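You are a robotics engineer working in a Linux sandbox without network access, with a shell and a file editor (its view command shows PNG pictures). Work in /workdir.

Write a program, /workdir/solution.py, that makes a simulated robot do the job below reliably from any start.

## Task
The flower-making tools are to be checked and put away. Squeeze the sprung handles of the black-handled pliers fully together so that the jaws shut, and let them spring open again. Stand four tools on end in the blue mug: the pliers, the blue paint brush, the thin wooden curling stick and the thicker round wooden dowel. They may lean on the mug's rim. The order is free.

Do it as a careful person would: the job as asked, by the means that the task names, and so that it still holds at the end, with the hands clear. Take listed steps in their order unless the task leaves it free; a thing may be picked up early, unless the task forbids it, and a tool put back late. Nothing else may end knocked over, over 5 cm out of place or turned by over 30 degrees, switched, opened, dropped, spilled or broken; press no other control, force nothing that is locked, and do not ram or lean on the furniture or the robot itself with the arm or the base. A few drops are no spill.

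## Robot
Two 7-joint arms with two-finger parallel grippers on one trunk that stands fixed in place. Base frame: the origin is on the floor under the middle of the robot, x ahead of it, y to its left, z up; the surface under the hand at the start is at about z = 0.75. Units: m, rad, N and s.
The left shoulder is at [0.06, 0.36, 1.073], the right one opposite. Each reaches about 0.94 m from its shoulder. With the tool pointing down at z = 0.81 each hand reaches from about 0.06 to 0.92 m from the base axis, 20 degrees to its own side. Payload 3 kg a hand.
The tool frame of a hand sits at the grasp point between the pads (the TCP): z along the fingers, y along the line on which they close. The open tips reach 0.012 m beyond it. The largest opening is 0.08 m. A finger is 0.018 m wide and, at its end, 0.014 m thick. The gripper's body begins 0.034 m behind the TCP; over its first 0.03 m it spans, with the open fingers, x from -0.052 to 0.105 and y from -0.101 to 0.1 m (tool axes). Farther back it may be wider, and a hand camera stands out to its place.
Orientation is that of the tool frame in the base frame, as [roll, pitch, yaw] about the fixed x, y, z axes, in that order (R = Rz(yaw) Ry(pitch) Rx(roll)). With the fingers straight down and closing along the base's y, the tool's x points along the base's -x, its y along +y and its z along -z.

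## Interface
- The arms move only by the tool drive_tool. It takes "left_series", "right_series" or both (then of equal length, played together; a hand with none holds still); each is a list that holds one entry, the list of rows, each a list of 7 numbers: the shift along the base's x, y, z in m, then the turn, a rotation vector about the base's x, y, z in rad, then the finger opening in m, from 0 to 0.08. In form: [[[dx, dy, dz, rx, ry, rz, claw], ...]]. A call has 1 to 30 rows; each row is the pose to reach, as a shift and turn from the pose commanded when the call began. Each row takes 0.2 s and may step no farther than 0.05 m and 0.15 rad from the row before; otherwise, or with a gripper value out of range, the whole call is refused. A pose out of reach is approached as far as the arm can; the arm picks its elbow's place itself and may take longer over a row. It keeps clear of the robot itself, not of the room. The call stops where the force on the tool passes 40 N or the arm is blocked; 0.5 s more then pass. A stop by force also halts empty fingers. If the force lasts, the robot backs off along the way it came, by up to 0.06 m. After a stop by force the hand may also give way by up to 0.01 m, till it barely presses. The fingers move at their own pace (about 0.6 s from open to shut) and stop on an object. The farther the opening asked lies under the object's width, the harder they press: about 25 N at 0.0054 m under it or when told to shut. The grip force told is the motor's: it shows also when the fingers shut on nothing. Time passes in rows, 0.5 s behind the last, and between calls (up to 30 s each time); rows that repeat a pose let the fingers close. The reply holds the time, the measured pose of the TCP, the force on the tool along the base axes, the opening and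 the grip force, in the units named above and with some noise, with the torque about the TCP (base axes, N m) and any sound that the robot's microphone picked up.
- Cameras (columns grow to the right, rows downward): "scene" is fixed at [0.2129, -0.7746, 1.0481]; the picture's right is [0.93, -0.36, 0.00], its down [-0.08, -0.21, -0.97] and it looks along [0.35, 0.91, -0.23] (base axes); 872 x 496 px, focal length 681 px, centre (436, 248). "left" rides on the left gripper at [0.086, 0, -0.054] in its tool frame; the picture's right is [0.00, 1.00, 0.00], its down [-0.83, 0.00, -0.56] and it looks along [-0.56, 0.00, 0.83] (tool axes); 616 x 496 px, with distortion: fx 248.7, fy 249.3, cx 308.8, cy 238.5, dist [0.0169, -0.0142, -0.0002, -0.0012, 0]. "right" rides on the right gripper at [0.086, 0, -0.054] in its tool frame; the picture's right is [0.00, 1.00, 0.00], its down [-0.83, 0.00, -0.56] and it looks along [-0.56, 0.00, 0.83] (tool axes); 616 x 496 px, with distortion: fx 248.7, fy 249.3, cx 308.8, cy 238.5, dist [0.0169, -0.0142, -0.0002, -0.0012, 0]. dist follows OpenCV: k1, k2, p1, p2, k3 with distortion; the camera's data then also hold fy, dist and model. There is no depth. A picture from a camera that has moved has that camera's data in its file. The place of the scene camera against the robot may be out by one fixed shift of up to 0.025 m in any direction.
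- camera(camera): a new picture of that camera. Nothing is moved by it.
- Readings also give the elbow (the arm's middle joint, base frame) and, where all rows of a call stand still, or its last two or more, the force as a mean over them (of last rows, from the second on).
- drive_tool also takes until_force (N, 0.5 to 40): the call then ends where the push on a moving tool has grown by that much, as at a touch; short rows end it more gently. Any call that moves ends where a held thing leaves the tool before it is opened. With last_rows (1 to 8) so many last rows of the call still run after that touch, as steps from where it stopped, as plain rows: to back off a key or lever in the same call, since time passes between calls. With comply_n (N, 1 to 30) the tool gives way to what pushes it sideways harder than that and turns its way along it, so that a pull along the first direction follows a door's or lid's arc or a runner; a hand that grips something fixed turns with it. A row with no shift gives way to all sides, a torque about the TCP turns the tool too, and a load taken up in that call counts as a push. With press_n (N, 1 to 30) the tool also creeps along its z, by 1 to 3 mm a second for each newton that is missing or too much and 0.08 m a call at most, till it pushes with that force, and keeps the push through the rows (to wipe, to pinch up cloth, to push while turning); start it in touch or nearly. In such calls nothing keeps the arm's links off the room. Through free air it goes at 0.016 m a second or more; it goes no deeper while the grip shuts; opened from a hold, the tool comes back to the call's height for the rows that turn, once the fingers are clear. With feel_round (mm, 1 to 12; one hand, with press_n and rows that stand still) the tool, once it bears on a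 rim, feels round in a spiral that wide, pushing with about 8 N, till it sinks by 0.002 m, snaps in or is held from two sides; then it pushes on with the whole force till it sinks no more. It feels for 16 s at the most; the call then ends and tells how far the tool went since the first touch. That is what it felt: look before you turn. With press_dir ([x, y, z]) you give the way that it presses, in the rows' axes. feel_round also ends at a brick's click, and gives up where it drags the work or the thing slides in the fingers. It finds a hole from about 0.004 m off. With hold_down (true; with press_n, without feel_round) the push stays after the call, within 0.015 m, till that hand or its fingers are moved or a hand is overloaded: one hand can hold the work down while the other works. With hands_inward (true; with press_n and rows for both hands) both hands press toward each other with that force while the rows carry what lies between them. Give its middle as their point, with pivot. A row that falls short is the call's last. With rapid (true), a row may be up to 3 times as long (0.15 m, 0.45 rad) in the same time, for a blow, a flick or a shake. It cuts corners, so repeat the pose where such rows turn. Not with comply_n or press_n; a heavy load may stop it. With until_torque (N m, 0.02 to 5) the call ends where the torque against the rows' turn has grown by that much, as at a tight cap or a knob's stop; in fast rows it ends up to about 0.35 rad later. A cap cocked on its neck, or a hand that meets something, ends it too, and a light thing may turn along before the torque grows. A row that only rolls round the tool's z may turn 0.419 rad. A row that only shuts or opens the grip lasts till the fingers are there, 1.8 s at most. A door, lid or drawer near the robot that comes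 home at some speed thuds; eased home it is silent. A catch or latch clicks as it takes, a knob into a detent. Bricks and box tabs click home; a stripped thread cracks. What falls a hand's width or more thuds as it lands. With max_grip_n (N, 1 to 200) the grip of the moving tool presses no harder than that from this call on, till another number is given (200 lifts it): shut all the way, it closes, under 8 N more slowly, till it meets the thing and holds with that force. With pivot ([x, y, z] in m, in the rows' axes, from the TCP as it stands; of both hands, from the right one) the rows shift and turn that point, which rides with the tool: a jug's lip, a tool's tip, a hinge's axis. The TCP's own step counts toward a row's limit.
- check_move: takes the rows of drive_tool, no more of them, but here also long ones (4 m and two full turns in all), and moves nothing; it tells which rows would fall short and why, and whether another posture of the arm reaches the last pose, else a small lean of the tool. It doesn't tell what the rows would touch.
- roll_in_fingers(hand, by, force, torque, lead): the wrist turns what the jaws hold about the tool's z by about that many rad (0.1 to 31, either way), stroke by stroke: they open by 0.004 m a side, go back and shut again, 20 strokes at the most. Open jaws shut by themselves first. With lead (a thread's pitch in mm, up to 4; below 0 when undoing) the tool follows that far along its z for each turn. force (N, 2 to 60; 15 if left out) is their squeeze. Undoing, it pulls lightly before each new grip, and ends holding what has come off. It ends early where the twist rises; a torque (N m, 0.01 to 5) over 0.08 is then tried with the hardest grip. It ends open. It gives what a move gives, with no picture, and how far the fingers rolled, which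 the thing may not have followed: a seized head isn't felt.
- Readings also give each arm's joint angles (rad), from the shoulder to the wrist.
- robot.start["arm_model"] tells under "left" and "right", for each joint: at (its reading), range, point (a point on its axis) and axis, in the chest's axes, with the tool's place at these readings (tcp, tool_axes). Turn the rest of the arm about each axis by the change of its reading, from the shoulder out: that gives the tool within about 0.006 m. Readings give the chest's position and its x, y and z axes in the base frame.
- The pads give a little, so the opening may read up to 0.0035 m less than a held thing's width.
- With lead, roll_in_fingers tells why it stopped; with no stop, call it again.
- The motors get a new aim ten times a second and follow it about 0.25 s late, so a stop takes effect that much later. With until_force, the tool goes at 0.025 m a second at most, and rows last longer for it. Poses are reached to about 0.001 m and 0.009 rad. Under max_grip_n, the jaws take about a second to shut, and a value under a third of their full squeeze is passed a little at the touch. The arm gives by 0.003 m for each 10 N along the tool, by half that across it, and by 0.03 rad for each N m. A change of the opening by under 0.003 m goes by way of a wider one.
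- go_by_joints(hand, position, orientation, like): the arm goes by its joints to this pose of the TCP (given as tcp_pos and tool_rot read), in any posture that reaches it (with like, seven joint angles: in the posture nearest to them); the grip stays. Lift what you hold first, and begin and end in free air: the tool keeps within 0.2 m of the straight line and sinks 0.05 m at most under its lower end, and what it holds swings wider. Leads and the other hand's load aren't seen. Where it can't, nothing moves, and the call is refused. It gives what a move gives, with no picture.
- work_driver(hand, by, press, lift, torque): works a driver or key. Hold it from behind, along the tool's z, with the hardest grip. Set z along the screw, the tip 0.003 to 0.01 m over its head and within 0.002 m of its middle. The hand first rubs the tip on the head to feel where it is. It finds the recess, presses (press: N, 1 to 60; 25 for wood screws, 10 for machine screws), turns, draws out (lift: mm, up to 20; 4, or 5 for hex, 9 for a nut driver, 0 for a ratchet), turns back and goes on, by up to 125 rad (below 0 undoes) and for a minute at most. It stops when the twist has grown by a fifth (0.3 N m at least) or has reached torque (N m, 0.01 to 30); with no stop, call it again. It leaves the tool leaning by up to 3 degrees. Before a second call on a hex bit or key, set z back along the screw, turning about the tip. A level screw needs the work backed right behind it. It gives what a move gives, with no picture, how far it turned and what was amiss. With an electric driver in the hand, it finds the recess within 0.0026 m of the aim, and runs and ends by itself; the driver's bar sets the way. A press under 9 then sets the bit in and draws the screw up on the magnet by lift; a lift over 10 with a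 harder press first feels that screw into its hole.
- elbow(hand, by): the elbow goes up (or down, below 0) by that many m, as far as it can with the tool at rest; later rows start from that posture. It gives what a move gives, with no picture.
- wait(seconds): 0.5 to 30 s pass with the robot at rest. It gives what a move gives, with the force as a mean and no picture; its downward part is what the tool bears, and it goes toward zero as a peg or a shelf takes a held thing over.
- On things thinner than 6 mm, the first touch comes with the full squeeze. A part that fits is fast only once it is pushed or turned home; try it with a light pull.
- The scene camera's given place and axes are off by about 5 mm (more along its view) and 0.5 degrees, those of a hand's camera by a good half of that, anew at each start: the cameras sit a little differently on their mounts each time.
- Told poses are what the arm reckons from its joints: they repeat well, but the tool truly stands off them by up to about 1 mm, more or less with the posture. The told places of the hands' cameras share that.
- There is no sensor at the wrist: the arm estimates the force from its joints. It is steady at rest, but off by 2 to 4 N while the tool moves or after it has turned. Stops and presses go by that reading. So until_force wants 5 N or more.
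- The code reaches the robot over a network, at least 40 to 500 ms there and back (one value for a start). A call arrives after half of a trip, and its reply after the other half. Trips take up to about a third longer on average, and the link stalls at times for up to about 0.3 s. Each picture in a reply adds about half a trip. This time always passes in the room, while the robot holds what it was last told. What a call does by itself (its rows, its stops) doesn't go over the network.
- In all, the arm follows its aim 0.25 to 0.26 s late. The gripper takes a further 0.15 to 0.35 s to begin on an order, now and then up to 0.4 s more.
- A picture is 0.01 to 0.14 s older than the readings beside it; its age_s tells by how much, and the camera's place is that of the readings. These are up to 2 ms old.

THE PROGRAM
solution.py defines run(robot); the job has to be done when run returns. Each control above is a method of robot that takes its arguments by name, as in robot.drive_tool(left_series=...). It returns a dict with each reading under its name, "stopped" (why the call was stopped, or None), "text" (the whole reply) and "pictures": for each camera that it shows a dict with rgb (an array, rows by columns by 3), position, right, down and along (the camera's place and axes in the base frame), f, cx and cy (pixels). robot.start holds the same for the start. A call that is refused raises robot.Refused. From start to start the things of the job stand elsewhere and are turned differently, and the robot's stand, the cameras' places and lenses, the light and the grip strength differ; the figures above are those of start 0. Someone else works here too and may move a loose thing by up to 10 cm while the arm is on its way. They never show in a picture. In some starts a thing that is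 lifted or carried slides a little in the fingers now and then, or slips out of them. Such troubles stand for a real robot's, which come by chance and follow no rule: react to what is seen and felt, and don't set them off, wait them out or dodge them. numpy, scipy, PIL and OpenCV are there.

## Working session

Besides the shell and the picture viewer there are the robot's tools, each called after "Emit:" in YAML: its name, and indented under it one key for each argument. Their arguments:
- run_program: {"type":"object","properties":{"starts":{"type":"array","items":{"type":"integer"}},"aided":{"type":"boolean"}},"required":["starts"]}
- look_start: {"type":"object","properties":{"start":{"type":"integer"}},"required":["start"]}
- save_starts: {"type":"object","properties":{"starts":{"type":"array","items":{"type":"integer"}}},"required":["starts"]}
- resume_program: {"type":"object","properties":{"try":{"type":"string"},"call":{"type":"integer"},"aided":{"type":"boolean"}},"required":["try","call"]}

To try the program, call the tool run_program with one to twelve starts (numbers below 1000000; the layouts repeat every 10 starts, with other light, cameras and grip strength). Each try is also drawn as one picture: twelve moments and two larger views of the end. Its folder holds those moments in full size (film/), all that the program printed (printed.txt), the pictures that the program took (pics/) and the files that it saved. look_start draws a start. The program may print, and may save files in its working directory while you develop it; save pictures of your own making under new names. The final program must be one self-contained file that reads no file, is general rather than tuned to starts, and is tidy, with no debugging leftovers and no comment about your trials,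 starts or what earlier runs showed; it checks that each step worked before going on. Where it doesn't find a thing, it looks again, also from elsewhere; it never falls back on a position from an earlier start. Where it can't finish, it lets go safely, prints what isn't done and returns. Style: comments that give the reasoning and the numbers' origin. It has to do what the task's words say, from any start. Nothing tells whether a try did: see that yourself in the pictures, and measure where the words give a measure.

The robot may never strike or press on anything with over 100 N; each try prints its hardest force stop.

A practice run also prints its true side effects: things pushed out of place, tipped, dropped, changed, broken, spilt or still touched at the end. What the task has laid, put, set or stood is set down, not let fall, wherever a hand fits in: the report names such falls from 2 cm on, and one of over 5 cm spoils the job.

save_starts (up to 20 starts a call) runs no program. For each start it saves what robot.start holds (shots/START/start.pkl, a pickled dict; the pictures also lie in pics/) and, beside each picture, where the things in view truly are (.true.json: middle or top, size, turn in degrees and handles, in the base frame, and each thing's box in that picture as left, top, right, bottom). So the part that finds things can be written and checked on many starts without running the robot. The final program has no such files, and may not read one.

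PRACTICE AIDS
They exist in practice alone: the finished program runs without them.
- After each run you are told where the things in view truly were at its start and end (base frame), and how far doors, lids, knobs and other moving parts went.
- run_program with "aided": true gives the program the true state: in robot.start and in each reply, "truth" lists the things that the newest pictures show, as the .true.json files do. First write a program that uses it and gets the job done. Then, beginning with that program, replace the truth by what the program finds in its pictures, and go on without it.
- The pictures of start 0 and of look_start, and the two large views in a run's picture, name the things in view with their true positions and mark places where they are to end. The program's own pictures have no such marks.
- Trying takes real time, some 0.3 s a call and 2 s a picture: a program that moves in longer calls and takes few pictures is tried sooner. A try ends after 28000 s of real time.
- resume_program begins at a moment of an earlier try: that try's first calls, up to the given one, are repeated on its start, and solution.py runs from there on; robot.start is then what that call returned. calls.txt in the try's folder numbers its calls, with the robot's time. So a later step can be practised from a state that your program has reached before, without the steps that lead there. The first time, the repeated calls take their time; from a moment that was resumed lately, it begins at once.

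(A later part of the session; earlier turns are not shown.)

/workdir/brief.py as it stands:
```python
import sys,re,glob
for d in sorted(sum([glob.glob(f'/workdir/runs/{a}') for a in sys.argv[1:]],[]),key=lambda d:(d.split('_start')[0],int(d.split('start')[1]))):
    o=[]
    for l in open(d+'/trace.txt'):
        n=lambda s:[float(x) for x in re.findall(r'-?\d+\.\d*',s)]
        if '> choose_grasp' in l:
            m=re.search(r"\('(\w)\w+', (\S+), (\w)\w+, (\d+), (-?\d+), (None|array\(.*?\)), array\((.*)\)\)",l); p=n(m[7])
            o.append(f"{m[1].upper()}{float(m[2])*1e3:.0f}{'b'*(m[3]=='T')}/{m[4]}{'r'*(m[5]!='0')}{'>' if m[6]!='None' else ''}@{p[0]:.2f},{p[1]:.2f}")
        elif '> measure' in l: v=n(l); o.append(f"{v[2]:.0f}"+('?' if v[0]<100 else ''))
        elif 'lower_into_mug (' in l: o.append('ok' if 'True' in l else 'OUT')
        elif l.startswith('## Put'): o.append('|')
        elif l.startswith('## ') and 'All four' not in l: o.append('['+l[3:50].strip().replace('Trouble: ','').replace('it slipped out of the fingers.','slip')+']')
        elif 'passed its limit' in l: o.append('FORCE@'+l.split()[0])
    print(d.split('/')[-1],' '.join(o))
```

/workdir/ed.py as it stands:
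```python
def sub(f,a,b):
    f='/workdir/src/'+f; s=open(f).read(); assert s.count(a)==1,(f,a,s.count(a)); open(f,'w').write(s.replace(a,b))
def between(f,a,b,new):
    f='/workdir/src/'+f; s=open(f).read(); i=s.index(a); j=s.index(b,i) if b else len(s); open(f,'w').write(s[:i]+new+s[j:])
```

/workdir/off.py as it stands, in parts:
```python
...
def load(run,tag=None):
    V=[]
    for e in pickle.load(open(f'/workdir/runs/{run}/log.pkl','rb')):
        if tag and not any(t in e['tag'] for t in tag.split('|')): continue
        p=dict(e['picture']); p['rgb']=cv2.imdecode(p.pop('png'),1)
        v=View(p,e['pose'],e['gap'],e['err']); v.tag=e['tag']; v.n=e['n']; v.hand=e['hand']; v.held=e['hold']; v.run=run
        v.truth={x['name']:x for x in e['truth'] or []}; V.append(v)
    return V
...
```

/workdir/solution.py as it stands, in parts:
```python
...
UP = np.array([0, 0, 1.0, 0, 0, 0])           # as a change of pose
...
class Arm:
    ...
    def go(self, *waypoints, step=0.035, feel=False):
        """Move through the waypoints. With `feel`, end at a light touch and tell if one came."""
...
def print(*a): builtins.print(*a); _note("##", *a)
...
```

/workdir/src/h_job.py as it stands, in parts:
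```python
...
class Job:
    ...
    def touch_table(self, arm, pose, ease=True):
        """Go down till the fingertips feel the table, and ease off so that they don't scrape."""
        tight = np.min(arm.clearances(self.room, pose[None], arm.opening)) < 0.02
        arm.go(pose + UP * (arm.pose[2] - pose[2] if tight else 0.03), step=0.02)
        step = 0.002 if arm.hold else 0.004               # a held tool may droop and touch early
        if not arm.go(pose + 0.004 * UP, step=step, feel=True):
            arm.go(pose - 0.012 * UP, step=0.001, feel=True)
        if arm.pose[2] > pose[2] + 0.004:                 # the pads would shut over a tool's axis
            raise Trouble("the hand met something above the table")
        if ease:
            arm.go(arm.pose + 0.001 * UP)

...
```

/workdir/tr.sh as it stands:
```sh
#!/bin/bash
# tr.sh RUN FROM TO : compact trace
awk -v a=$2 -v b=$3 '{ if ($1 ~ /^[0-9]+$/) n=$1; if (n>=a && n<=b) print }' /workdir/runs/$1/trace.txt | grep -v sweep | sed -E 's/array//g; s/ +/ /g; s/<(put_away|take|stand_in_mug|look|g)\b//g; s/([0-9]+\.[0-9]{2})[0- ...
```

```bash
cd /workdir && for r in 034 035 036 037; do python3 brief.py "$r*" | cut -c1-260; done; for d in 034_start32; do n=$(grep "passed its limit" runs/$d/trace.txt | head -1 | cut -d' ' -f1); echo "== $d $n"; ./tr.sh $d $((n-3)) $((n+1)) 200 | sed -E 's/q \[[^]]*\]//'; done;  grep -E "fingers<take|left the tool" runs/034_start32/trace.txt | sed -E 's/ +/ /g; s/; the commanded pose is now the measured one//; s/q \[[^]]*\]//' | cut -c1-200 | head -4
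```

```text
034_start32 | R-44/40@0.62,-0.28 38 40 [slip] | R18/20r>@0.71,-0.38 R-44/30@0.63,-0.00 30 29 29 ok | L-38/20@0.52,0.35 FORCE@153 19 20 21 ok | R-47/20@0.52,-0.44 20 20 20 ok | R-47/30@0.61,0.14 29 29 29 ok [The pliers shut and sprang open, and all four t]
035_start706 | R18b/40>@0.64,-0.04 [the hand met something above the table] | R18/0>@0.60,-0.05 R-44/30@0.55,-0.20 29 29 29 ok | R0/0>@0.48,-0.02 R-38/40@0.51,-0.16 39 39 39 ok | L-47/40@0.41,0.27 40 41 41 ok | R-47/40@0.64,-0.36 43 44 44 ok [The pliers shut a
036_start4 | R-46/40r>@0.67,-0.13 R-44/30@0.51,-0.28 R-44/30@0.50,-0.29 31 32 33 ok | L-38/40@0.63,0.28 40 39 39 ok | R-47/30@0.60,-0.36 34 33 34 ok | L-47/30@0.62,0.49 32 32 32 ok [The pliers shut and sprang open, and all four t]
037_start32 | R-44/20@0.61,-0.42 20 20 20 ok | L-38/20@0.52,0.35 21 20 21 ok | R-25/30@0.52,-0.44 29 31 31 ok | R-47/30@0.61,0.14 31 32 31 OUT 32 33 33 ok [The pliers shut and sprang open, and all four t]
== 034_start32 153
150 picture<hover_over left
 > find_lying [([0.5223, 0.3487, 0.1047])]
151 go<touch_table left t=286.2 [0.4876, 0.3448, 0.7948] [-174. 20. -0.] F [0.6, -1.2, 0.1] gap 0.0241 0.0  
152 go<touch_table left t=288.2 [0.4874, 0.3453, 0.7687] [-174. 20. 0.] F [0.7, 0.3, 0.5] gap 0.0241 0.0  
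153 go<touch_table left t=289.8 [0.4873, 0.345, 0.7648] [-174. 20. 0.] F [0.2, -0.6, 0.1] gap 0.0241 0.1  STOP 6 the force on the tool passed its limit at 40 N (the
154 go<touch_table left t=290.6 [0.4873, 0.3449, 0.7658] [-174. 20. 0.] F [1.3, 0.1, 0.1] gap 0.0241 0.1  
42 fingers<take<put_away right t=129.4 [0.6073, -0.3237, 0.7659] [-103. 40. -0.] F [-0.5, 1.7, -0.6] gap 0.0446 33.9  thud 
53 go<is_held_up<lower_into_mug<g right t=141.8 [0.6976, -0.2188, 0.9543] [-46. -40. 0.] F [0.5, 0.8, 0.0] gap 0.0 26.9  stopped in row 7 (right hand): the held thing left the tool 
96 fingers<take<put_away right t=200.3 [0.7271, -0.3862, 0.7678] [147. 20. -6.] F [1.2, 0.0, 0.6] gap 0.0129 34.6  thud 
116 fingers<take<put_away right t=237.3 [0.5827, 0.0177, 0.7659] [156. 30. -0.] F [-0.5, -0.7, -0.6] gap 0.0445 34.4  thud 
```

```bash
cd /workdir && python3 - <<'E'
from ed import *
sub('h_job.py','''            arm.go(pose - 0.012 * UP, step=0.001, feel=True)
''','''            arm.go(pose - 0.012 * UP, step=0.0007, feel=True)     # the stop comes over a row late
''')
E
./build.sh final; awk 'length>100' solution.py; python3 -m pyflakes solution.py 2>&1 | head; grep -n -i -E "debug|open\(|pickle|truth|start [0-9]|trial" solution.py; cp solution.py final_038.py; cp -r src src_038; diff final_020.py solution.py
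```

```text
1361 solution.py
python3.13: No module named pyflakes
761a762,775
>     def is_held_up(self, goal, step):
>         """Go down by feel; tells if something is in the way.
> 
>         The force reading wanders while the arm moves, so after a touch it feels again: what is
>         really there stops it once more within a row's length.
>         """
>         for _ in range(3):
>             height = self.pose[2]
>             if not self.go(goal, step=step, feel=True):
>                 return False
>             if height - self.pose[2] < step:
>                 break
>         return True
> 
902a917,921
>     @property
>     def opening(self):
>         """Askew, a finger's corner takes up some of the room beside the tool."""
>         return self.grip.opening + 0.018 * abs(np.tan(self.skew))
> 
912c931
<         corner = np.array([0.009, self.grip.opening / 2 + 0.012, 0.012])       # of a fingertip
---
>         corner = np.array([0.009, self.opening / 2 + 0.012, 0.012])       # of a fingertip
920c939
<         return self.arm.cost(room, self.poses(places), self.grip.opening)
---
>         return self.arm.cost(room, self.poses(places), self.opening)
995c1014,1015
<         tips = placed(grasp.pose(end), np.outer([-1, 1], [0, grasp.grip.opening / 2 + 0.007, 0]))
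---
>         cost += 0.3 * slant.any() * sum((other.roll, other.skew) == tuple(slant) for other in tried)
>         tips = placed(grasp.pose(end), np.outer([-1, 1], [0, grasp.opening / 2 + 0.007, 0]))
1147,1148c1167,1168
<     def touch_table(self, arm, pose):
<         """Go down till the fingertips feel the table, and ease off."""
---
>     def touch_table(self, arm, pose, ease=True):
>         """Go down till the fingertips feel the table, and ease off so that they don't scrape."""
1151,1152c1171,1173
<         if not arm.go(pose + 0.004 * UP, step=0.004, feel=True):
<             arm.go(pose - 0.012 * UP, step=0.001, feel=True)
---
>         step = 0.002 if arm.hold else 0.004               # a held tool may droop and touch early
>         if not arm.go(pose + 0.004 * UP, step=step, feel=True):
>             arm.go(pose - 0.012 * UP, step=0.0007, feel=True)     # the stop comes over a row late
1155c1176,1177
<         arm.go(arm.pose + 0.001 * UP)
---
>         if ease:
>             arm.go(arm.pose + 0.001 * UP)
1176c1198
<         arm.opening = grasp.grip.opening
---
>         arm.opening = grasp.opening
1180c1202,1203
<         self.touch_table(arm, grasp.pose(place))
---
>         # The lower finger of a rolled hand rises off the table by itself as it shuts.
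>         self.touch_table(arm, grasp.pose(place), ease=not grasp.roll)
1228c1251
<         if not arm.go(entry + (floor - entry) / 3, step=0.003, feel=True):
---
>         if not arm.is_held_up(entry + (floor - entry) / 3, step=0.003):
1234c1257
<                 if not arm.go(floor + 0.01 * UP, step=0.003, feel=True):
---
>                 if not arm.is_held_up(floor + 0.01 * UP, step=0.003):
1286c1309
<         self.tried.clear()
---
>         self.tried = [grasp for grasp in self.tried if grasp.grip not in tool.grips]
```

Emit:
run_program:
  starts: [2010,2121,2232,2343,2454,2565,2676,2787,2898,2909]

```text
start 2010: the program ran to its end; ended at 318 s after 226 calls; force stops 0; side effects: none; picture: runs/038_start2010/film.png
truly, at the start (base frame, m): pliers handle middle [0.611, 0.247, 0.754], turned to -0.0 degrees (shut 0.0, open 14.0); black-handled pliers middle [0.59, 0.263, 0.755], turned 76.0 degrees; spare mug top [0.634, -0.104, 0.757], turned -100.0 degrees; blue paint brush middle [0.458, 0.16, 0.754], turned -109.0 degrees; wooden curling stick middle [0.477, 0.458, 0.754], turned 111.0 degrees; long wooden dowel middle [0.587, -0.306, 0.755], turned -1.0 degrees; blue mug middle [0.631, -0.122, 0.797], turned -100.0 degrees; black wax crayon middle [0.749, -0.075, 0.757], turned 13.0 degrees; grey backing card middle [0.74, 0.35, 0.75], turned 174.0 degrees; pale pink crepe paper scrap middle [0.781, 0.004, 0.752], its own corners [[0.801, 0.028, 0.752], [0.779, 0.048, 0.754], [0.755, -0.026, 0.75], [0.793, -0.032, 0.751]], 100% lying open; pale pink crepe paper scrap middle [0.795, -0.155, 0.751], its own corners [[0.823, -0.148, 0.75], [0.788, -0.13, 0.75], [0.762, -0.163, 0.75], [0.807, -0.179, 0.75]], 100% lying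 open; glue nozzle cap middle [0.825, -0.266, 0.862], turned -105.0 degrees; masking tape middle [0.75, 0.18, 0.762], turned -180.0 degrees; purple pastel pan middle [0.83, -0.088, 0.756], turned -180.0 degrees; lilac crepe paper swatch middle [0.804, -0.199, 0.75], its own corners [[0.838, -0.181, 0.75], [0.776, -0.18, 0.75], [0.773, -0.214, 0.75], [0.829, -0.223, 0.75]], 100% lying open; number 3 glue bottle middle [0.825, -0.266, 0.796], turned -105.0 degrees
truly, at the end (base frame, m): pliers handle middle [0.647, -0.119, 0.828], turned to -0.0 degrees (shut 0.0, open 14.0); black-handled pliers middle [0.624, -0.113, 0.817], turned 75.0 degrees; spare mug top [0.634, -0.104, 0.757], turned -100.0 degrees; blue paint brush middle [0.659, -0.114, 0.827], turned -65.0 degrees; wooden curling stick middle [0.628, -0.111, 0.834], turned 108.0 degrees; long wooden dowel middle [0.638, -0.118, 0.841], turned 60.0 degrees; crimper crank middle [0.559, -0.765, 0.893], turned to 0.0 degrees (shut 0.0, open 360.0); blue bottle vase middle [0.73, -0.5, 0.823], turned -180.0 degrees; kraft card strip middle [0.69, -0.73, 0.75], turned -174.0 degrees; cream colour test card middle [0.75, 0.62, 0.75], turned -176.0 degrees
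truly, parts that move: pliers handle turns from 0 (shut) to 14 (open) degrees: -0 at the start, -0 to 14 on the way, -0 at the end; crimper crank turns from 0 (shut) to 360 (open) degrees: 0 at the start, 0 to 0 on the way, 0 at the end; crimper rear roller turns from 0 (shut) to 360 (open) degrees: 0 at the start, 0 to 0 on the way, 0 at the end
Putting away the pliers.
Putting away the paint brush.
Putting away the wooden stick or dowel.
Putting away the wooden stick or dowel.
The pliers shut and sprang open, and all four tools stand in the mug.

start 2121: the program ran to its end; ended at 370 s after 219 calls; force stops 0; side effects: none; picture: runs/038_start2121/film.png
truly, at the start (base frame, m): pliers handle middle [0.639, -0.131, 0.754], turned to -0.0 degrees (shut 0.0, open 14.0); black-handled pliers middle [0.619, -0.114, 0.755], turned 73.0 degrees; spare mug top [0.442, -0.127, 0.757], turned -36.0 degrees; blue paint brush middle [0.581, 0.213, 0.754], turned -17.0 degrees; wooden curling stick middle [0.441, 0.347, 0.754], turned 69.0 degrees; long wooden dowel middle [0.598, -0.527, 0.755], turned 27.0 degrees; glue nozzle cap middle [0.825, -0.267, 0.862], turned -105.0 degrees; blue mug middle [0.457, -0.138, 0.797], turned -36.0 degrees; number 3 glue bottle middle [0.825, -0.267, 0.796], turned -105.0 degrees; masking tape middle [0.75, 0.18, 0.762], turned 180.0 degrees; lilac crepe paper swatch middle [0.804, -0.2, 0.75], its own corners [[0.837, -0.181, 0.75], [0.776, -0.181, 0.75], [0.773, -0.214, 0.75], [0.829, -0.223, 0.75]], 100% lying open; blue bottle vase middle [0.73, -0.5, 0.823], turned 180.0 degrees; pale pink crepe paper scrap middle [0.795, -0.155, 0.751], its own corners [[0.823, -0.148, 0.75], [0.788, -0.131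, 0.75], [0.762, -0.164, 0.75], [0.807, -0.179, 0.75]], 100% lying open; black wax crayon middle [0.749, -0.076, 0.757], turned 13.0 degrees; plywood table sign middle [0.863, 0.068, 0.835], turned 83.0 degrees; pale pink crepe paper scrap middle [0.781, 0.004, 0.752], its own corners [[0.801, 0.027, 0.752], [0.779, 0.048, 0.754], [0.755, -0.026, 0.75], [0.793, -0.033, 0.751]], 100% lying open
truly, at the end (base frame, m): pliers handle middle [0.427, -0.115, 0.826], turned to -0.0 degrees (shut 0.0, open 14.0); black-handled pliers middle [0.448, -0.126, 0.814], turned -120.0 degrees; spare mug top [0.442, -0.127, 0.757], turned -36.0 degrees; blue paint brush middle [0.432, -0.14, 0.819], turned -175.0 degrees; wooden curling stick middle [0.45, -0.119, 0.838], turned -89.0 degrees; long wooden dowel middle [0.439, -0.125, 0.839], turned -91.0 degrees; crimper crank middle [0.559, -0.765, 0.893], turned to 0.0 degrees (shut 0.0, open 360.0); crimper rear roller middle [0.573, -0.795, 0.885], turned to 0.0 degrees (shut 0.0, open 360.0); blue bottle vase middle [0.73, -0.5, 0.823], turned 180.0 degrees; kraft card strip middle [0.69, -0.73, 0.75], turned -174.0 degrees; cream colour test card middle [0.75, 0.62, 0.75], turned -176.0 degrees
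truly, parts that move: pliers handle turns from 0 (shut) to 14 (open) degrees: -0 at the start, -0 to 14 on the way, -0 at the end; crimper crank turns from 0 (shut) to 360 (open) degrees: 0 at the start, 0 to 0 on the way, 0 at the end; crimper rear roller turns from 0 (shut) to 360 (open) degrees: 0 at the start, 0 to 0 on the way, 0 at the end
Putting away the pliers.
Putting away the paint brush.
Putting away the wooden stick or dowel.
Putting away the wooden stick or dowel.
The pliers shut and sprang open, and all four tools stand in the mug.

start 2232: the program ran to its end; ended at 342 s after 194 calls; force stops 0; side effects: none; picture: runs/038_start2232/film.png
truly, at the start (base frame, m): pliers handle middle [0.517, 0.126, 0.754], turned to -0.0 degrees (shut 0.0, open 14.0); black-handled pliers middle [0.491, 0.129, 0.755], turned 106.0 degrees; spare mug top [0.688, -0.205, 0.757], turned -90.0 degrees; blue paint brush middle [0.521, 0.349, 0.754], turned -174.0 degrees; wooden curling stick middle [0.608, 0.14, 0.754], turned -51.0 degrees; long wooden dowel middle [0.52, -0.435, 0.755], turned 149.0 degrees; blue mug middle [0.688, -0.223, 0.797], turned -90.0 degrees; glue nozzle cap middle [0.825, -0.267, 0.862], turned -105.0 degrees; number 3 glue bottle middle [0.825, -0.267, 0.796], turned -105.0 degrees; black wax crayon middle [0.749, -0.076, 0.757], turned 13.0 degrees; pale pink crepe paper scrap middle [0.795, -0.155, 0.751], its own corners [[0.823, -0.148, 0.75], [0.788, -0.131, 0.75], [0.762, -0.164, 0.75], [0.807, -0.179, 0.75]], 100% lying open; lilac crepe paper swatch middle [0.804, -0.2, 0.75], its own corners [[0.837, -0.181, 0.75], [0.776, -0.181, 0.75], [0.773, -0.214, 0.75], [0.829, -0.223, 0.75]], 100%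 lying open; masking tape middle [0.75, 0.18, 0.762], turned 180.0 degrees; purple pastel pan middle [0.83, -0.088, 0.756], turned 180.0 degrees; blue bottle vase middle [0.73, -0.5, 0.823], turned 180.0 degrees; grey backing card middle [0.74, 0.35, 0.75], turned 174.0 degrees
truly, at the end (base frame, m): pliers handle middle [0.705, -0.219, 0.829], turned to 0.0 degrees (shut 0.0, open 14.0); black-handled pliers middle [0.681, -0.217, 0.817], turned 78.0 degrees; spare mug top [0.688, -0.205, 0.757], turned -90.0 degrees; blue paint brush middle [0.669, -0.213, 0.823], turned -138.0 degrees; wooden curling stick middle [0.693, -0.214, 0.831], turned 122.0 degrees; long wooden dowel middle [0.716, -0.209, 0.837], turned 118.0 degrees; crimper crank middle [0.559, -0.765, 0.893], turned to 0.0 degrees (shut 0.0, open 360.0); blue bottle vase middle [0.73, -0.5, 0.823], turned 180.0 degrees; kraft card strip middle [0.69, -0.73, 0.75], turned -174.0 degrees; cream colour test card middle [0.75, 0.62, 0.75], turned -176.0 degrees
truly, parts that move: pliers handle turns from 0 (shut) to 14 (open) degrees: -0 at the start, -0 to 14 on the way, 0 at the end; crimper crank turns from 0 (shut) to 360 (open) degrees: 0 at the start, 0 to 0 on the way, 0 at the end; crimper rear roller turns from 0 (shut) to 360 (open) degrees: 0 at the start, 0 to 0 on the way, 0 at the end
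Putting away the pliers.
Putting away the paint brush.
Putting away the wooden stick or dowel.
Putting away the wooden stick or dowel.
The pliers shut and sprang open, and all four tools stand in the mug.

start 2343: the program ran to its end; ended at 284 s after 188 calls; force stops 0; side effects: none; picture: runs/038_start2343/film.png
truly, at the start (base frame, m): pliers handle middle [0.412, -0.09, 0.754], turned to -0.0 degrees (shut 0.0, open 14.0); black-handled pliers middle [0.388, -0.079, 0.755], turned 88.0 degrees; spare mug top [0.63, -0.344, 0.757], turned -47.0 degrees; blue paint brush middle [0.419, 0.132, 0.754], turned 51.0 degrees; wooden curling stick middle [0.467, 0.305, 0.754], turned -7.0 degrees; long wooden dowel middle [0.494, -0.417, 0.755], turned 43.0 degrees; blue mug middle [0.642, -0.357, 0.797], turned -47.0 degrees; glue nozzle cap middle [0.775, -0.316, 0.862], turned -105.0 degrees; masking tape middle [0.7, 0.13, 0.762], turned -180.0 degrees; number 3 glue bottle middle [0.775, -0.316, 0.796], turned -105.0 degrees; blue bottle vase middle [0.68, -0.55, 0.823], turned -180.0 degrees; lilac crepe paper swatch middle [0.754, -0.249, 0.75], its own corners [[0.788, -0.231, 0.75], [0.726, -0.23, 0.75], [0.723, -0.264, 0.75], [0.779, -0.273, 0.75]], 100% lying open; pale pink crepe paper scrap middle [0.745, -0.205, 0.751], its own corners [[0.773, -0.198, 0.75], [0.738, -0.18, 0.75], [0.712, -0.213, 0.75], [0.757, -0.229, 0.75]], 100% lying open; grey backing card middle [0.69, 0.3, 0.75], turned 174.0 degrees; black wax crayon middle [0.699, -0.125, 0.757], turned 13.0 degrees; plywood table sign middle [0.813, 0.018, 0.835], turned 83.0 degrees
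truly, at the end (base frame, m): pliers handle middle [0.649, -0.342, 0.827], turned to -0.0 degrees (shut 0.0, open 14.0); black-handled pliers middle [0.629, -0.356, 0.816], turned 130.0 degrees; spare mug top [0.63, -0.344, 0.757], turned -46.0 degrees; blue paint brush middle [0.625, -0.33, 0.818], turned 69.0 degrees; wooden curling stick middle [0.62, -0.322, 0.83], turned -110.0 degrees; long wooden dowel middle [0.654, -0.353, 0.841], turned -147.0 degrees; crimper crank middle [0.509, -0.815, 0.893], turned to 0.0 degrees (shut 0.0, open 360.0); crimper rear roller middle [0.523, -0.845, 0.885], turned to 0.0 degrees (shut 0.0, open 360.0); blue bottle vase middle [0.68, -0.55, 0.823], turned -180.0 degrees; cream colour test card middle [0.7, 0.57, 0.75], turned -176.0 degrees; kraft card strip middle [0.64, -0.78, 0.75], turned -174.0 degrees; blue mug middle [0.642, -0.357, 0.797], turned -46.0 degrees; white card flower centre middle [0.74, 0.66, 0.75], turned -180.0 degrees
truly, parts that move: pliers handle turns from 0 (shut) to 14 (open) degrees: -0 at the start, -0 to 14 on the way, -0 at the end; crimper crank turns from 0 (shut) to 360 (open) degrees: 0 at the start, 0 to 0 on the way, 0 at the end; crimper rear roller turns from 0 (shut) to 360 (open) degrees: 0 at the start, 0 to 0 on the way, 0 at the end
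Putting away the pliers.
Putting away the paint brush.
Putting away the wooden stick or dowel.
Putting away the wooden stick or dowel.
The pliers shut and sprang open, and all four tools stand in the mug.

start 2454: the program ran to its end; ended at 280 s after 179 calls; force stops 0; side effects: none; picture: runs/038_start2454/film.png
truly, at the start (base frame, m): pliers handle middle [0.549, 0.025, 0.754], turned to -0.0 degrees (shut 0.0, open 14.0); black-handled pliers middle [0.564, 0.003, 0.755], turned -122.0 degrees; spare mug top [0.566, -0.128, 0.757], turned 4.0 degrees; blue paint brush middle [0.625, 0.276, 0.754], turned -128.0 degrees; wooden curling stick middle [0.626, 0.493, 0.754], turned 8.0 degrees; long wooden dowel middle [0.595, -0.36, 0.755], turned -144.0 degrees; blue mug middle [0.584, -0.127, 0.797], turned 4.0 degrees; masking tape middle [0.75, 0.18, 0.762], turned 180.0 degrees; grey backing card middle [0.74, 0.35, 0.75], turned 174.0 degrees; glue nozzle cap middle [0.93, 0.222, 0.862], turned 172.0 degrees; plywood table sign middle [0.863, 0.068, 0.835], turned 83.0 degrees; black crepe paper piece middle [0.845, 0.156, 0.751], its own corners [[0.872, 0.168, 0.755], [0.832, 0.179, 0.751], [0.819, 0.147, 0.755], [0.856, 0.132, 0.751]], 100% lying open; glue nozzle cap middle [0.825, -0.267, 0.862], turned -105.0 degrees; pale pink crepe paper scrap middle [0.815, 0.088, 0.753], its own corners [[0.838, 0.096, 0.75], [0.807, 0.121, 0.753], [0.793, 0.079, 0.762], [0.822, 0.056, 0.75]], 100% lying open; number 1 glue bottle middle [0.93, 0.222, 0.796], turned 172.0 degrees; black wax crayon middle [0.749, -0.076, 0.757], turned 13.0 degrees
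truly, at the end (base frame, m): pliers handle middle [0.579, -0.146, 0.829], turned to -0.0 degrees (shut 0.0, open 14.0); black-handled pliers middle [0.556, -0.139, 0.817], turned 62.0 degrees; spare mug top [0.566, -0.128, 0.757], turned 4.0 degrees; blue paint brush middle [0.591, -0.137, 0.826], turned -80.0 degrees; wooden curling stick middle [0.575, -0.123, 0.838], turned -106.0 degrees; long wooden dowel middle [0.585, -0.13, 0.83], turned 159.0 degrees; crimper crank middle [0.559, -0.765, 0.893], turned to 0.0 degrees (shut 0.0, open 360.0); crimper rear roller middle [0.573, -0.795, 0.885], turned to 0.0 degrees (shut 0.0, open 360.0); blue bottle vase middle [0.73, -0.5, 0.823], turned 180.0 degrees; kraft card strip middle [0.69, -0.73, 0.75], turned -174.0 degrees; cream colour test card middle [0.75, 0.62, 0.75], turned -176.0 degrees
truly, parts that move: pliers handle turns from 0 (shut) to 14 (open) degrees: -0 at the start, -0 to 14 on the way, -0 at the end; crimper crank turns from 0 (shut) to 360 (open) degrees: 0 at the start, 0 to 0 on the way, 0 at the end; crimper rear roller turns from 0 (shut) to 360 (open) degrees: 0 at the start, 0 to 0 on the way, 0 at the end
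Putting away the pliers.
Putting away the paint brush.
Putting away the wooden stick or dowel.
Putting away the wooden stick or dowel.
The pliers shut and sprang open, and all four tools stand in the mug.

start 2565: the program ran to its end; ended at 281 s after 184 calls; force stops 0; side effects: none; picture: runs/038_start2565/film.png
truly, at the start (base frame, m): pliers handle middle [0.531, 0.041, 0.754], turned to -0.0 degrees (shut 0.0, open 14.0); black-handled pliers middle [0.558, 0.042, 0.755], turned -65.0 degrees; spare mug top [0.454, -0.218, 0.757], turned 104.0 degrees; blue paint brush middle [0.609, 0.203, 0.754], turned -64.0 degrees; wooden curling stick middle [0.584, 0.507, 0.754], turned 115.0 degrees; long wooden dowel middle [0.77, -0.354, 0.755], turned 161.0 degrees; blue mug middle [0.45, -0.201, 0.797], turned 104.0 degrees; glue nozzle cap middle [0.825, -0.217, 0.862], turned -105.0 degrees; masking tape middle [0.75, 0.23, 0.762], turned 180.0 degrees; black wax crayon middle [0.749, -0.026, 0.757], turned 13.0 degrees; number 3 glue bottle middle [0.825, -0.217, 0.796], turned -105.0 degrees; pale pink crepe paper scrap middle [0.795, -0.105, 0.751], its own corners [[0.823, -0.098, 0.75], [0.788, -0.081, 0.75], [0.762, -0.114, 0.75], [0.807, -0.129, 0.75]], 100% lying open; lilac crepe paper swatch middle [0.804, -0.15, 0.75], its own corners [[0.837, -0.131, 0.75], [0.776, -0.131, 0.75], [0.773, -0.164, 0.75], [0.829, -0.173, 0.75]], 100% lying open; blue bottle vase middle [0.73, -0.45, 0.823], turned 180.0 degrees; grey backing card middle [0.74, 0.4, 0.75], turned 174.0 degrees; purple pastel pan middle [0.83, -0.038, 0.756], turned 180.0 degrees
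truly, at the end (base frame, m): pliers handle middle [0.442, -0.208, 0.824], turned to -0.0 degrees (shut 0.0, open 14.0); black-handled pliers middle [0.464, -0.218, 0.814], turned -108.0 degrees; spare mug top [0.454, -0.218, 0.757], turned 104.0 degrees; blue paint brush middle [0.445, -0.235, 0.82], turned -172.0 degrees; wooden curling stick middle [0.454, -0.22, 0.835], turned 92.0 degrees; long wooden dowel middle [0.427, -0.205, 0.84], turned 91.0 degrees; crimper crank middle [0.559, -0.715, 0.893], turned to 0.0 degrees (shut 0.0, open 360.0); kraft card strip middle [0.69, -0.68, 0.75], turned -174.0 degrees; blue bottle vase middle [0.73, -0.45, 0.823], turned 180.0 degrees
truly, parts that move: pliers handle turns from 0 (shut) to 14 (open) degrees: -0 at the start, -0 to 14 on the way, -0 at the end; crimper crank turns from 0 (shut) to 360 (open) degrees: 0 at the start, 0 to 0 on the way, 0 at the end; crimper rear roller turns from 0 (shut) to 360 (open) degrees: 0 at the start, 0 to 0 on the way, 0 at the end
Putting away the pliers.
Putting away the paint brush.
Putting away the wooden stick or dowel.
Putting away the wooden stick or dowel.
The pliers shut and sprang open, and all four tools stand in the mug.

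start 2676: the program ran to its end; ended at 344 s after 218 calls; force stops 0; side effects: none; picture: runs/038_start2676/film.png
truly, at the start (base frame, m): pliers handle middle [0.597, 0.229, 0.754], turned to -0.0 degrees (shut 0.0, open 14.0); black-handled pliers middle [0.602, 0.203, 0.755], turned -145.0 degrees; spare mug top [0.617, 0.076, 0.757], turned -94.0 degrees; blue paint brush middle [0.487, -0.019, 0.754], turned 42.0 degrees; wooden curling stick middle [0.415, 0.269, 0.754], turned -95.0 degrees; long wooden dowel middle [0.641, -0.359, 0.755], turned 105.0 degrees; glue nozzle cap middle [0.825, -0.217, 0.862], turned -105.0 degrees; blue mug middle [0.616, 0.058, 0.797], turned -94.0 degrees; black wax crayon middle [0.749, -0.026, 0.757], turned 13.0 degrees; number 3 glue bottle middle [0.825, -0.217, 0.796], turned -105.0 degrees; pale pink crepe paper scrap middle [0.795, -0.105, 0.751], its own corners [[0.823, -0.098, 0.75], [0.788, -0.081, 0.75], [0.762, -0.114, 0.75], [0.807, -0.129, 0.75]], 100% lying open; lilac crepe paper swatch middle [0.804, -0.15, 0.75], its own corners [[0.837, -0.131, 0.75], [0.776, -0.131, 0.75], [0.773, -0.164, 0.75], [0.829, -0.173, 0.75]], 100% lying open; grey backing card middle [0.74, 0.4, 0.75], turned 174.0 degrees; purple pastel pan middle [0.83, -0.038, 0.756], turned 180.0 degrees; pale pink crepe paper scrap middle [0.781, 0.054, 0.752], its own corners [[0.801, 0.077, 0.752], [0.779, 0.098, 0.754], [0.755, 0.024, 0.75], [0.793, 0.017, 0.751]], 100% lying open; masking tape middle [0.75, 0.23, 0.762], turned 180.0 degrees
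truly, at the end (base frame, m): pliers handle middle [0.63, 0.058, 0.829], turned to -0.0 degrees (shut 0.0, open 14.0); black-handled pliers middle [0.606, 0.063, 0.818], turned 72.0 degrees; spare mug top [0.617, 0.076, 0.757], turned -94.0 degrees; blue paint brush middle [0.596, 0.07, 0.828], turned -92.0 degrees; wooden curling stick middle [0.615, 0.086, 0.837], turned -147.0 degrees; long wooden dowel middle [0.603, 0.09, 0.83], turned 154.0 degrees; crimper crank middle [0.559, -0.715, 0.893], turned to 0.0 degrees (shut 0.0, open 360.0); kraft card strip middle [0.69, -0.68, 0.75], turned -174.0 degrees; blue bottle vase middle [0.73, -0.45, 0.823], turned 180.0 degrees
truly, parts that move: pliers handle turns from 0 (shut) to 14 (open) degrees: -0 at the start, -0 to 14 on the way, -0 at the end; crimper crank turns from 0 (shut) to 360 (open) degrees: 0 at the start, 0 to 0 on the way, 0 at the end; crimper rear roller turns from 0 (shut) to 360 (open) degrees: 0 at the start, 0 to 0 on the way, 0 at the end
Putting away the pliers.
Putting away the paint brush.
Putting away the wooden stick or dowel.
Putting away the wooden stick or dowel.
The pliers shut and sprang open, and all four tools stand in the mug.

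start 2787: the program ran to its end; ended at 282 s after 181 calls; force stops 0; side effects: none; picture: runs/038_start2787/film.png
truly, at the start (base frame, m): pliers handle middle [0.539, 0.157, 0.754], turned to -0.0 degrees (shut 0.0, open 14.0); black-handled pliers middle [0.532, 0.131, 0.755], turned -171.0 degrees; spare mug top [0.425, -0.212, 0.757], turned -54.0 degrees; blue paint brush middle [0.568, 0.256, 0.754], turned 113.0 degrees; wooden curling stick middle [0.518, 0.407, 0.754], turned 128.0 degrees; long wooden dowel middle [0.487, -0.117, 0.755], turned 176.0 degrees; grey backing card middle [0.69, 0.4, 0.75], turned 174.0 degrees; masking tape middle [0.7, 0.23, 0.762], turned -180.0 degrees; blue mug middle [0.436, -0.226, 0.797], turned -54.0 degrees; glue nozzle cap middle [0.88, 0.272, 0.862], turned 172.0 degrees; grey glue dish middle [0.79, 0.55, 0.756], turned -180.0 degrees; clear pastel pan lid middle [0.843, 0.438, 0.754], turned -160.0 degrees; black crepe paper piece middle [0.795, 0.207, 0.751], its own corners [[0.822, 0.218, 0.755], [0.782, 0.229, 0.751], [0.769, 0.198, 0.755], [0.806, 0.182, 0.751]], 100% lying open; round stoneware mug middle [0.889, 0.341, 0.78], turned 5.0 degrees; number 1 glue bottle middle [0.88, 0.272, 0.796], turned 172.0 degrees; pale pink crepe paper scrap middle [0.765, 0.138, 0.753], its own corners [[0.788, 0.146, 0.75], [0.757, 0.171, 0.753], [0.743, 0.129, 0.762], [0.772, 0.106, 0.75]], 100% lying open
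truly, at the end (base frame, m): pliers handle middle [0.436, -0.221, 0.822], turned to 0.9 degrees (shut 0.0, open 14.0); black-handled pliers middle [0.414, -0.209, 0.813], turned 74.0 degrees; spare mug top [0.425, -0.212, 0.757], turned -54.0 degrees; blue paint brush middle [0.438, -0.191, 0.823], turned -8.0 degrees; wooden curling stick middle [0.45, -0.227, 0.836], turned 104.0 degrees; long wooden dowel middle [0.423, -0.199, 0.84], turned 163.0 degrees; crimper crank middle [0.509, -0.715, 0.893], turned to 0.0 degrees (shut 0.0, open 360.0); kraft card strip middle [0.64, -0.68, 0.75], turned -174.0 degrees; blue bottle vase middle [0.68, -0.45, 0.823], turned -180.0 degrees; cream colour test card middle [0.7, 0.67, 0.75], turned -176.0 degrees; rubber stamp middle [0.68, 0.83, 0.787], turned -180.0 degrees
truly, parts that move: pliers handle turns from 0 (shut) to 14 (open) degrees: -0 at the start, -0 to 14 on the way, 0.9 at the end; crimper crank turns from 0 (shut) to 360 (open) degrees: 0 at the start, 0 to 0 on the way, 0 at the end; crimper rear roller turns from 0 (shut) to 360 (open) degrees: 0 at the start, 0 to 0 on the way, 0 at the end
Putting away the pliers.
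Putting away the paint brush.
Putting away the wooden stick or dowel.
Putting away the wooden stick or dowel.
The pliers shut and sprang open, and all four tools stand in the mug.

start 2898: the program ran to its end; ended at 353 s after 212 calls; force stops 0; side effects: none; picture: runs/038_start2898/film.png
truly, at the start (base frame, m): pliers handle middle [0.566, -0.186, 0.754], turned to -0.0 degrees (shut 0.0, open 14.0); black-handled pliers middle [0.539, -0.185, 0.755], turned 113.0 degrees; spare mug top [0.696, -0.036, 0.757], turned 27.0 degrees; blue paint brush middle [0.639, 0.131, 0.754], turned -95.0 degrees; wooden curling stick middle [0.539, 0.242, 0.754], turned 131.0 degrees; long wooden dowel middle [0.706, -0.303, 0.755], turned -163.0 degrees; masking tape middle [0.8, 0.13, 0.762], turned 180.0 degrees; blue mug middle [0.712, -0.028, 0.797], turned 27.0 degrees; grey backing card middle [0.79, 0.3, 0.75], turned 174.0 degrees; black wax crayon middle [0.799, -0.126, 0.757], turned 13.0 degrees; glue nozzle cap middle [0.875, -0.317, 0.862], turned -105.0 degrees; pale pink crepe paper scrap middle [0.845, -0.205, 0.751], its own corners [[0.873, -0.198, 0.75], [0.838, -0.181, 0.75], [0.812, -0.214, 0.75], [0.857, -0.229, 0.75]], 100% lying open; number 3 glue bottle middle [0.875, -0.317, 0.796], turned -105.0 degrees; lilac crepe paper swatch middle [0.854, -0.25, 0.75], its own corners [[0.887, -0.231, 0.75], [0.826, -0.231, 0.75], [0.823, -0.264, 0.75], [0.879, -0.273, 0.75]], 100% lying open; pale pink crepe paper scrap middle [0.865, 0.038, 0.753], its own corners [[0.888, 0.046, 0.75], [0.857, 0.071, 0.753], [0.843, 0.029, 0.762], [0.872, 0.006, 0.75]], 100% lying open; black crepe paper piece middle [0.895, 0.106, 0.751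], its own corners [[0.922, 0.118, 0.755], [0.882, 0.129, 0.751], [0.869, 0.097, 0.755], [0.906, 0.082, 0.751]], 100% lying open
truly, at the end (base frame, m): pliers handle middle [0.681, -0.022, 0.829], turned to -0.0 degrees (shut 0.0, open 14.0); black-handled pliers middle [0.704, -0.025, 0.817], turned -104.0 degrees; spare mug top [0.696, -0.036, 0.757], turned 27.0 degrees; blue paint brush middle [0.7, -0.051, 0.818], turned -32.0 degrees; wooden curling stick middle [0.721, -0.052, 0.837], turned 90.0 degrees; long wooden dowel middle [0.668, -0.031, 0.838], turned 113.0 degrees; crimper crank middle [0.609, -0.815, 0.893], turned to 0.0 degrees (shut 0.0, open 360.0); blue bottle vase middle [0.78, -0.55, 0.823], turned 180.0 degrees
truly, parts that move: pliers handle turns from 0 (shut) to 14 (open) degrees: -0 at the start, -0 to 14 on the way, -0 at the end; crimper crank turns from 0 (shut) to 360 (open) degrees: 0 at the start, 0 to 0 on the way, 0 at the end; crimper rear roller turns from 0 (shut) to 360 (open) degrees: 0 at the start, 0 to 0 on the way, 0 at the end
Putting away the pliers.
Putting away the paint brush.
Putting away the wooden stick or dowel.
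Putting away the wooden stick or dowel.
The pliers shut and sprang open, and all four tools stand in the mug.

start 2909: the program ran to its end; ended at 352 s after 203 calls; force stops 0; side effects: none; picture: runs/038_start2909/film.png
truly, at the start (base frame, m): pliers handle middle [0.52, -0.126, 0.754], turned to -0.0 degrees (shut 0.0, open 14.0); black-handled pliers middle [0.523, -0.152, 0.755], turned -149.0 degrees; spare mug top [0.676, 0.002, 0.757], turned 107.0 degrees; blue paint brush middle [0.477, 0.17, 0.754], turned -115.0 degrees; wooden curling stick middle [0.647, 0.495, 0.754], turned -22.0 degrees; long wooden dowel middle [0.864, -0.4, 0.755], turned 101.0 degrees; glue nozzle cap middle [0.875, -0.267, 0.862], turned -105.0 degrees; blue mug middle [0.671, 0.019, 0.797], turned 107.0 degrees; number 3 glue bottle middle [0.875, -0.267, 0.796], turned -105.0 degrees; black wax crayon middle [0.799, -0.076, 0.757], turned 13.0 degrees; pale pink crepe paper scrap middle [0.845, -0.155, 0.751], its own corners [[0.873, -0.148, 0.75], [0.838, -0.131, 0.75], [0.812, -0.164, 0.75], [0.857, -0.179, 0.75]], 100% lying open; lilac crepe paper swatch middle [0.854, -0.2, 0.75], its own corners [[0.887, -0.181, 0.75], [0.826, -0.181, 0.75], [0.823, -0.214, 0.75], [0.879, -0.223, 0.75]], 100% lying open; purple pastel pan middle [0.88, -0.088, 0.756], turned 180.0 degrees; masking tape middle [0.8, 0.18, 0.762], turned 180.0 degrees; blue bottle vase middle [0.78, -0.5, 0.823], turned 180.0 degrees; pale pink crepe paper scrap middle [0.831, 0.004, 0.752], its own corners [[0.851, 0.027, 0.752], [0.829, 0.048, 0.754], [0.805, -0.026, 0.75], [0.843, -0.033, 0.751]], 100% lying open
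truly, at the end (base frame, m): pliers handle middle [0.689, -0.015, 0.828], turned to -0.0 degrees (shut 0.0, open 14.0); black-handled pliers middle [0.666, -0.007, 0.817], turned 67.0 degrees; spare mug top [0.676, 0.002, 0.757], turned 107.0 degrees; blue paint brush middle [0.701, -0.008, 0.827], turned -76.0 degrees; wooden curling stick middle [0.654, -0.003, 0.837], turned -93.0 degrees; long wooden dowel middle [0.68, 0.022, 0.831], turned 53.0 degrees; crimper crank middle [0.609, -0.765, 0.893], turned to 0.0 degrees (shut 0.0, open 360.0); blue bottle vase middle [0.78, -0.5, 0.823], turned 180.0 degrees
truly, parts that move: pliers handle turns from 0 (shut) to 14 (open) degrees: -0 at the start, -0 to 14 on the way, -0 at the end; crimper crank turns from 0 (shut) to 360 (open) degrees: 0 at the start, 0 to 0 on the way, 0 at the end; crimper rear roller turns from 0 (shut) to 360 (open) degrees: 0 at the start, 0 to 0 on the way, 0 at the end
Putting away the pliers.
Putting away the paint brush.
Putting away the wooden stick or dowel.
Putting away the wooden stick or dowel.
The pliers shut and sprang open, and all four tools stand in the mug.
```

```bash
cd /workdir && python3 - <<'E'
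import glob,json,cv2,numpy as np,re
mug={0:(.634,-.104),1:(.442,-.127),2:(.688,-.205),3:(.63,-.344),4:(.566,-.128),5:(.454,-.218),6:(.617,.076),7:(.425,-.212),8:(.696,-.036),9:(.676,.002)}
T=[]
for d in sorted(glob.glob('runs/038_*')):
    s=int(d.split('start')[1]); P=np.r_[mug[s%10],0.84]; best=None
    for f in sorted(glob.glob(d+'/pics/*.json'))[-14:]:
        j=json.load(open(f)); v=P-np.array(j['position']); z=v@j['along']
        if z<=0: continue
        u=np.array([v@j['right'],v@j['down']])/z*j['f']+[j['cx'],j['cy']]
        sc=abs(np.linalg.norm(v[:2])-0.17)
        if 95<u[0]<520 and 95<u[1]<330 and (best is None or sc<best[0]): best=(sc,f,u)
    if best is None: print('none',s); T.append(np.zeros((270,270,3),np.uint8)); continue
    im=cv2.imread(best[1][:-4]+'png'); x,y=best[2].astype(int)
    c=cv2.resize(im[y-90:y+90,x-90:x+90],(270,270),interpolation=cv2.INTER_CUBIC); cv2.putText(c,str(s),(4,16),0,0.55,(0,0,255),2); T.append(c)
cv2.imwrite('pics/ends_038.png',np.vstack([np.hstack(T[:5]),np.hstack(T[5:])]))
E
cmp solution.py runs/038_start2010/solution.py && echo same
```

```text
none 2121
none 2787
same
```

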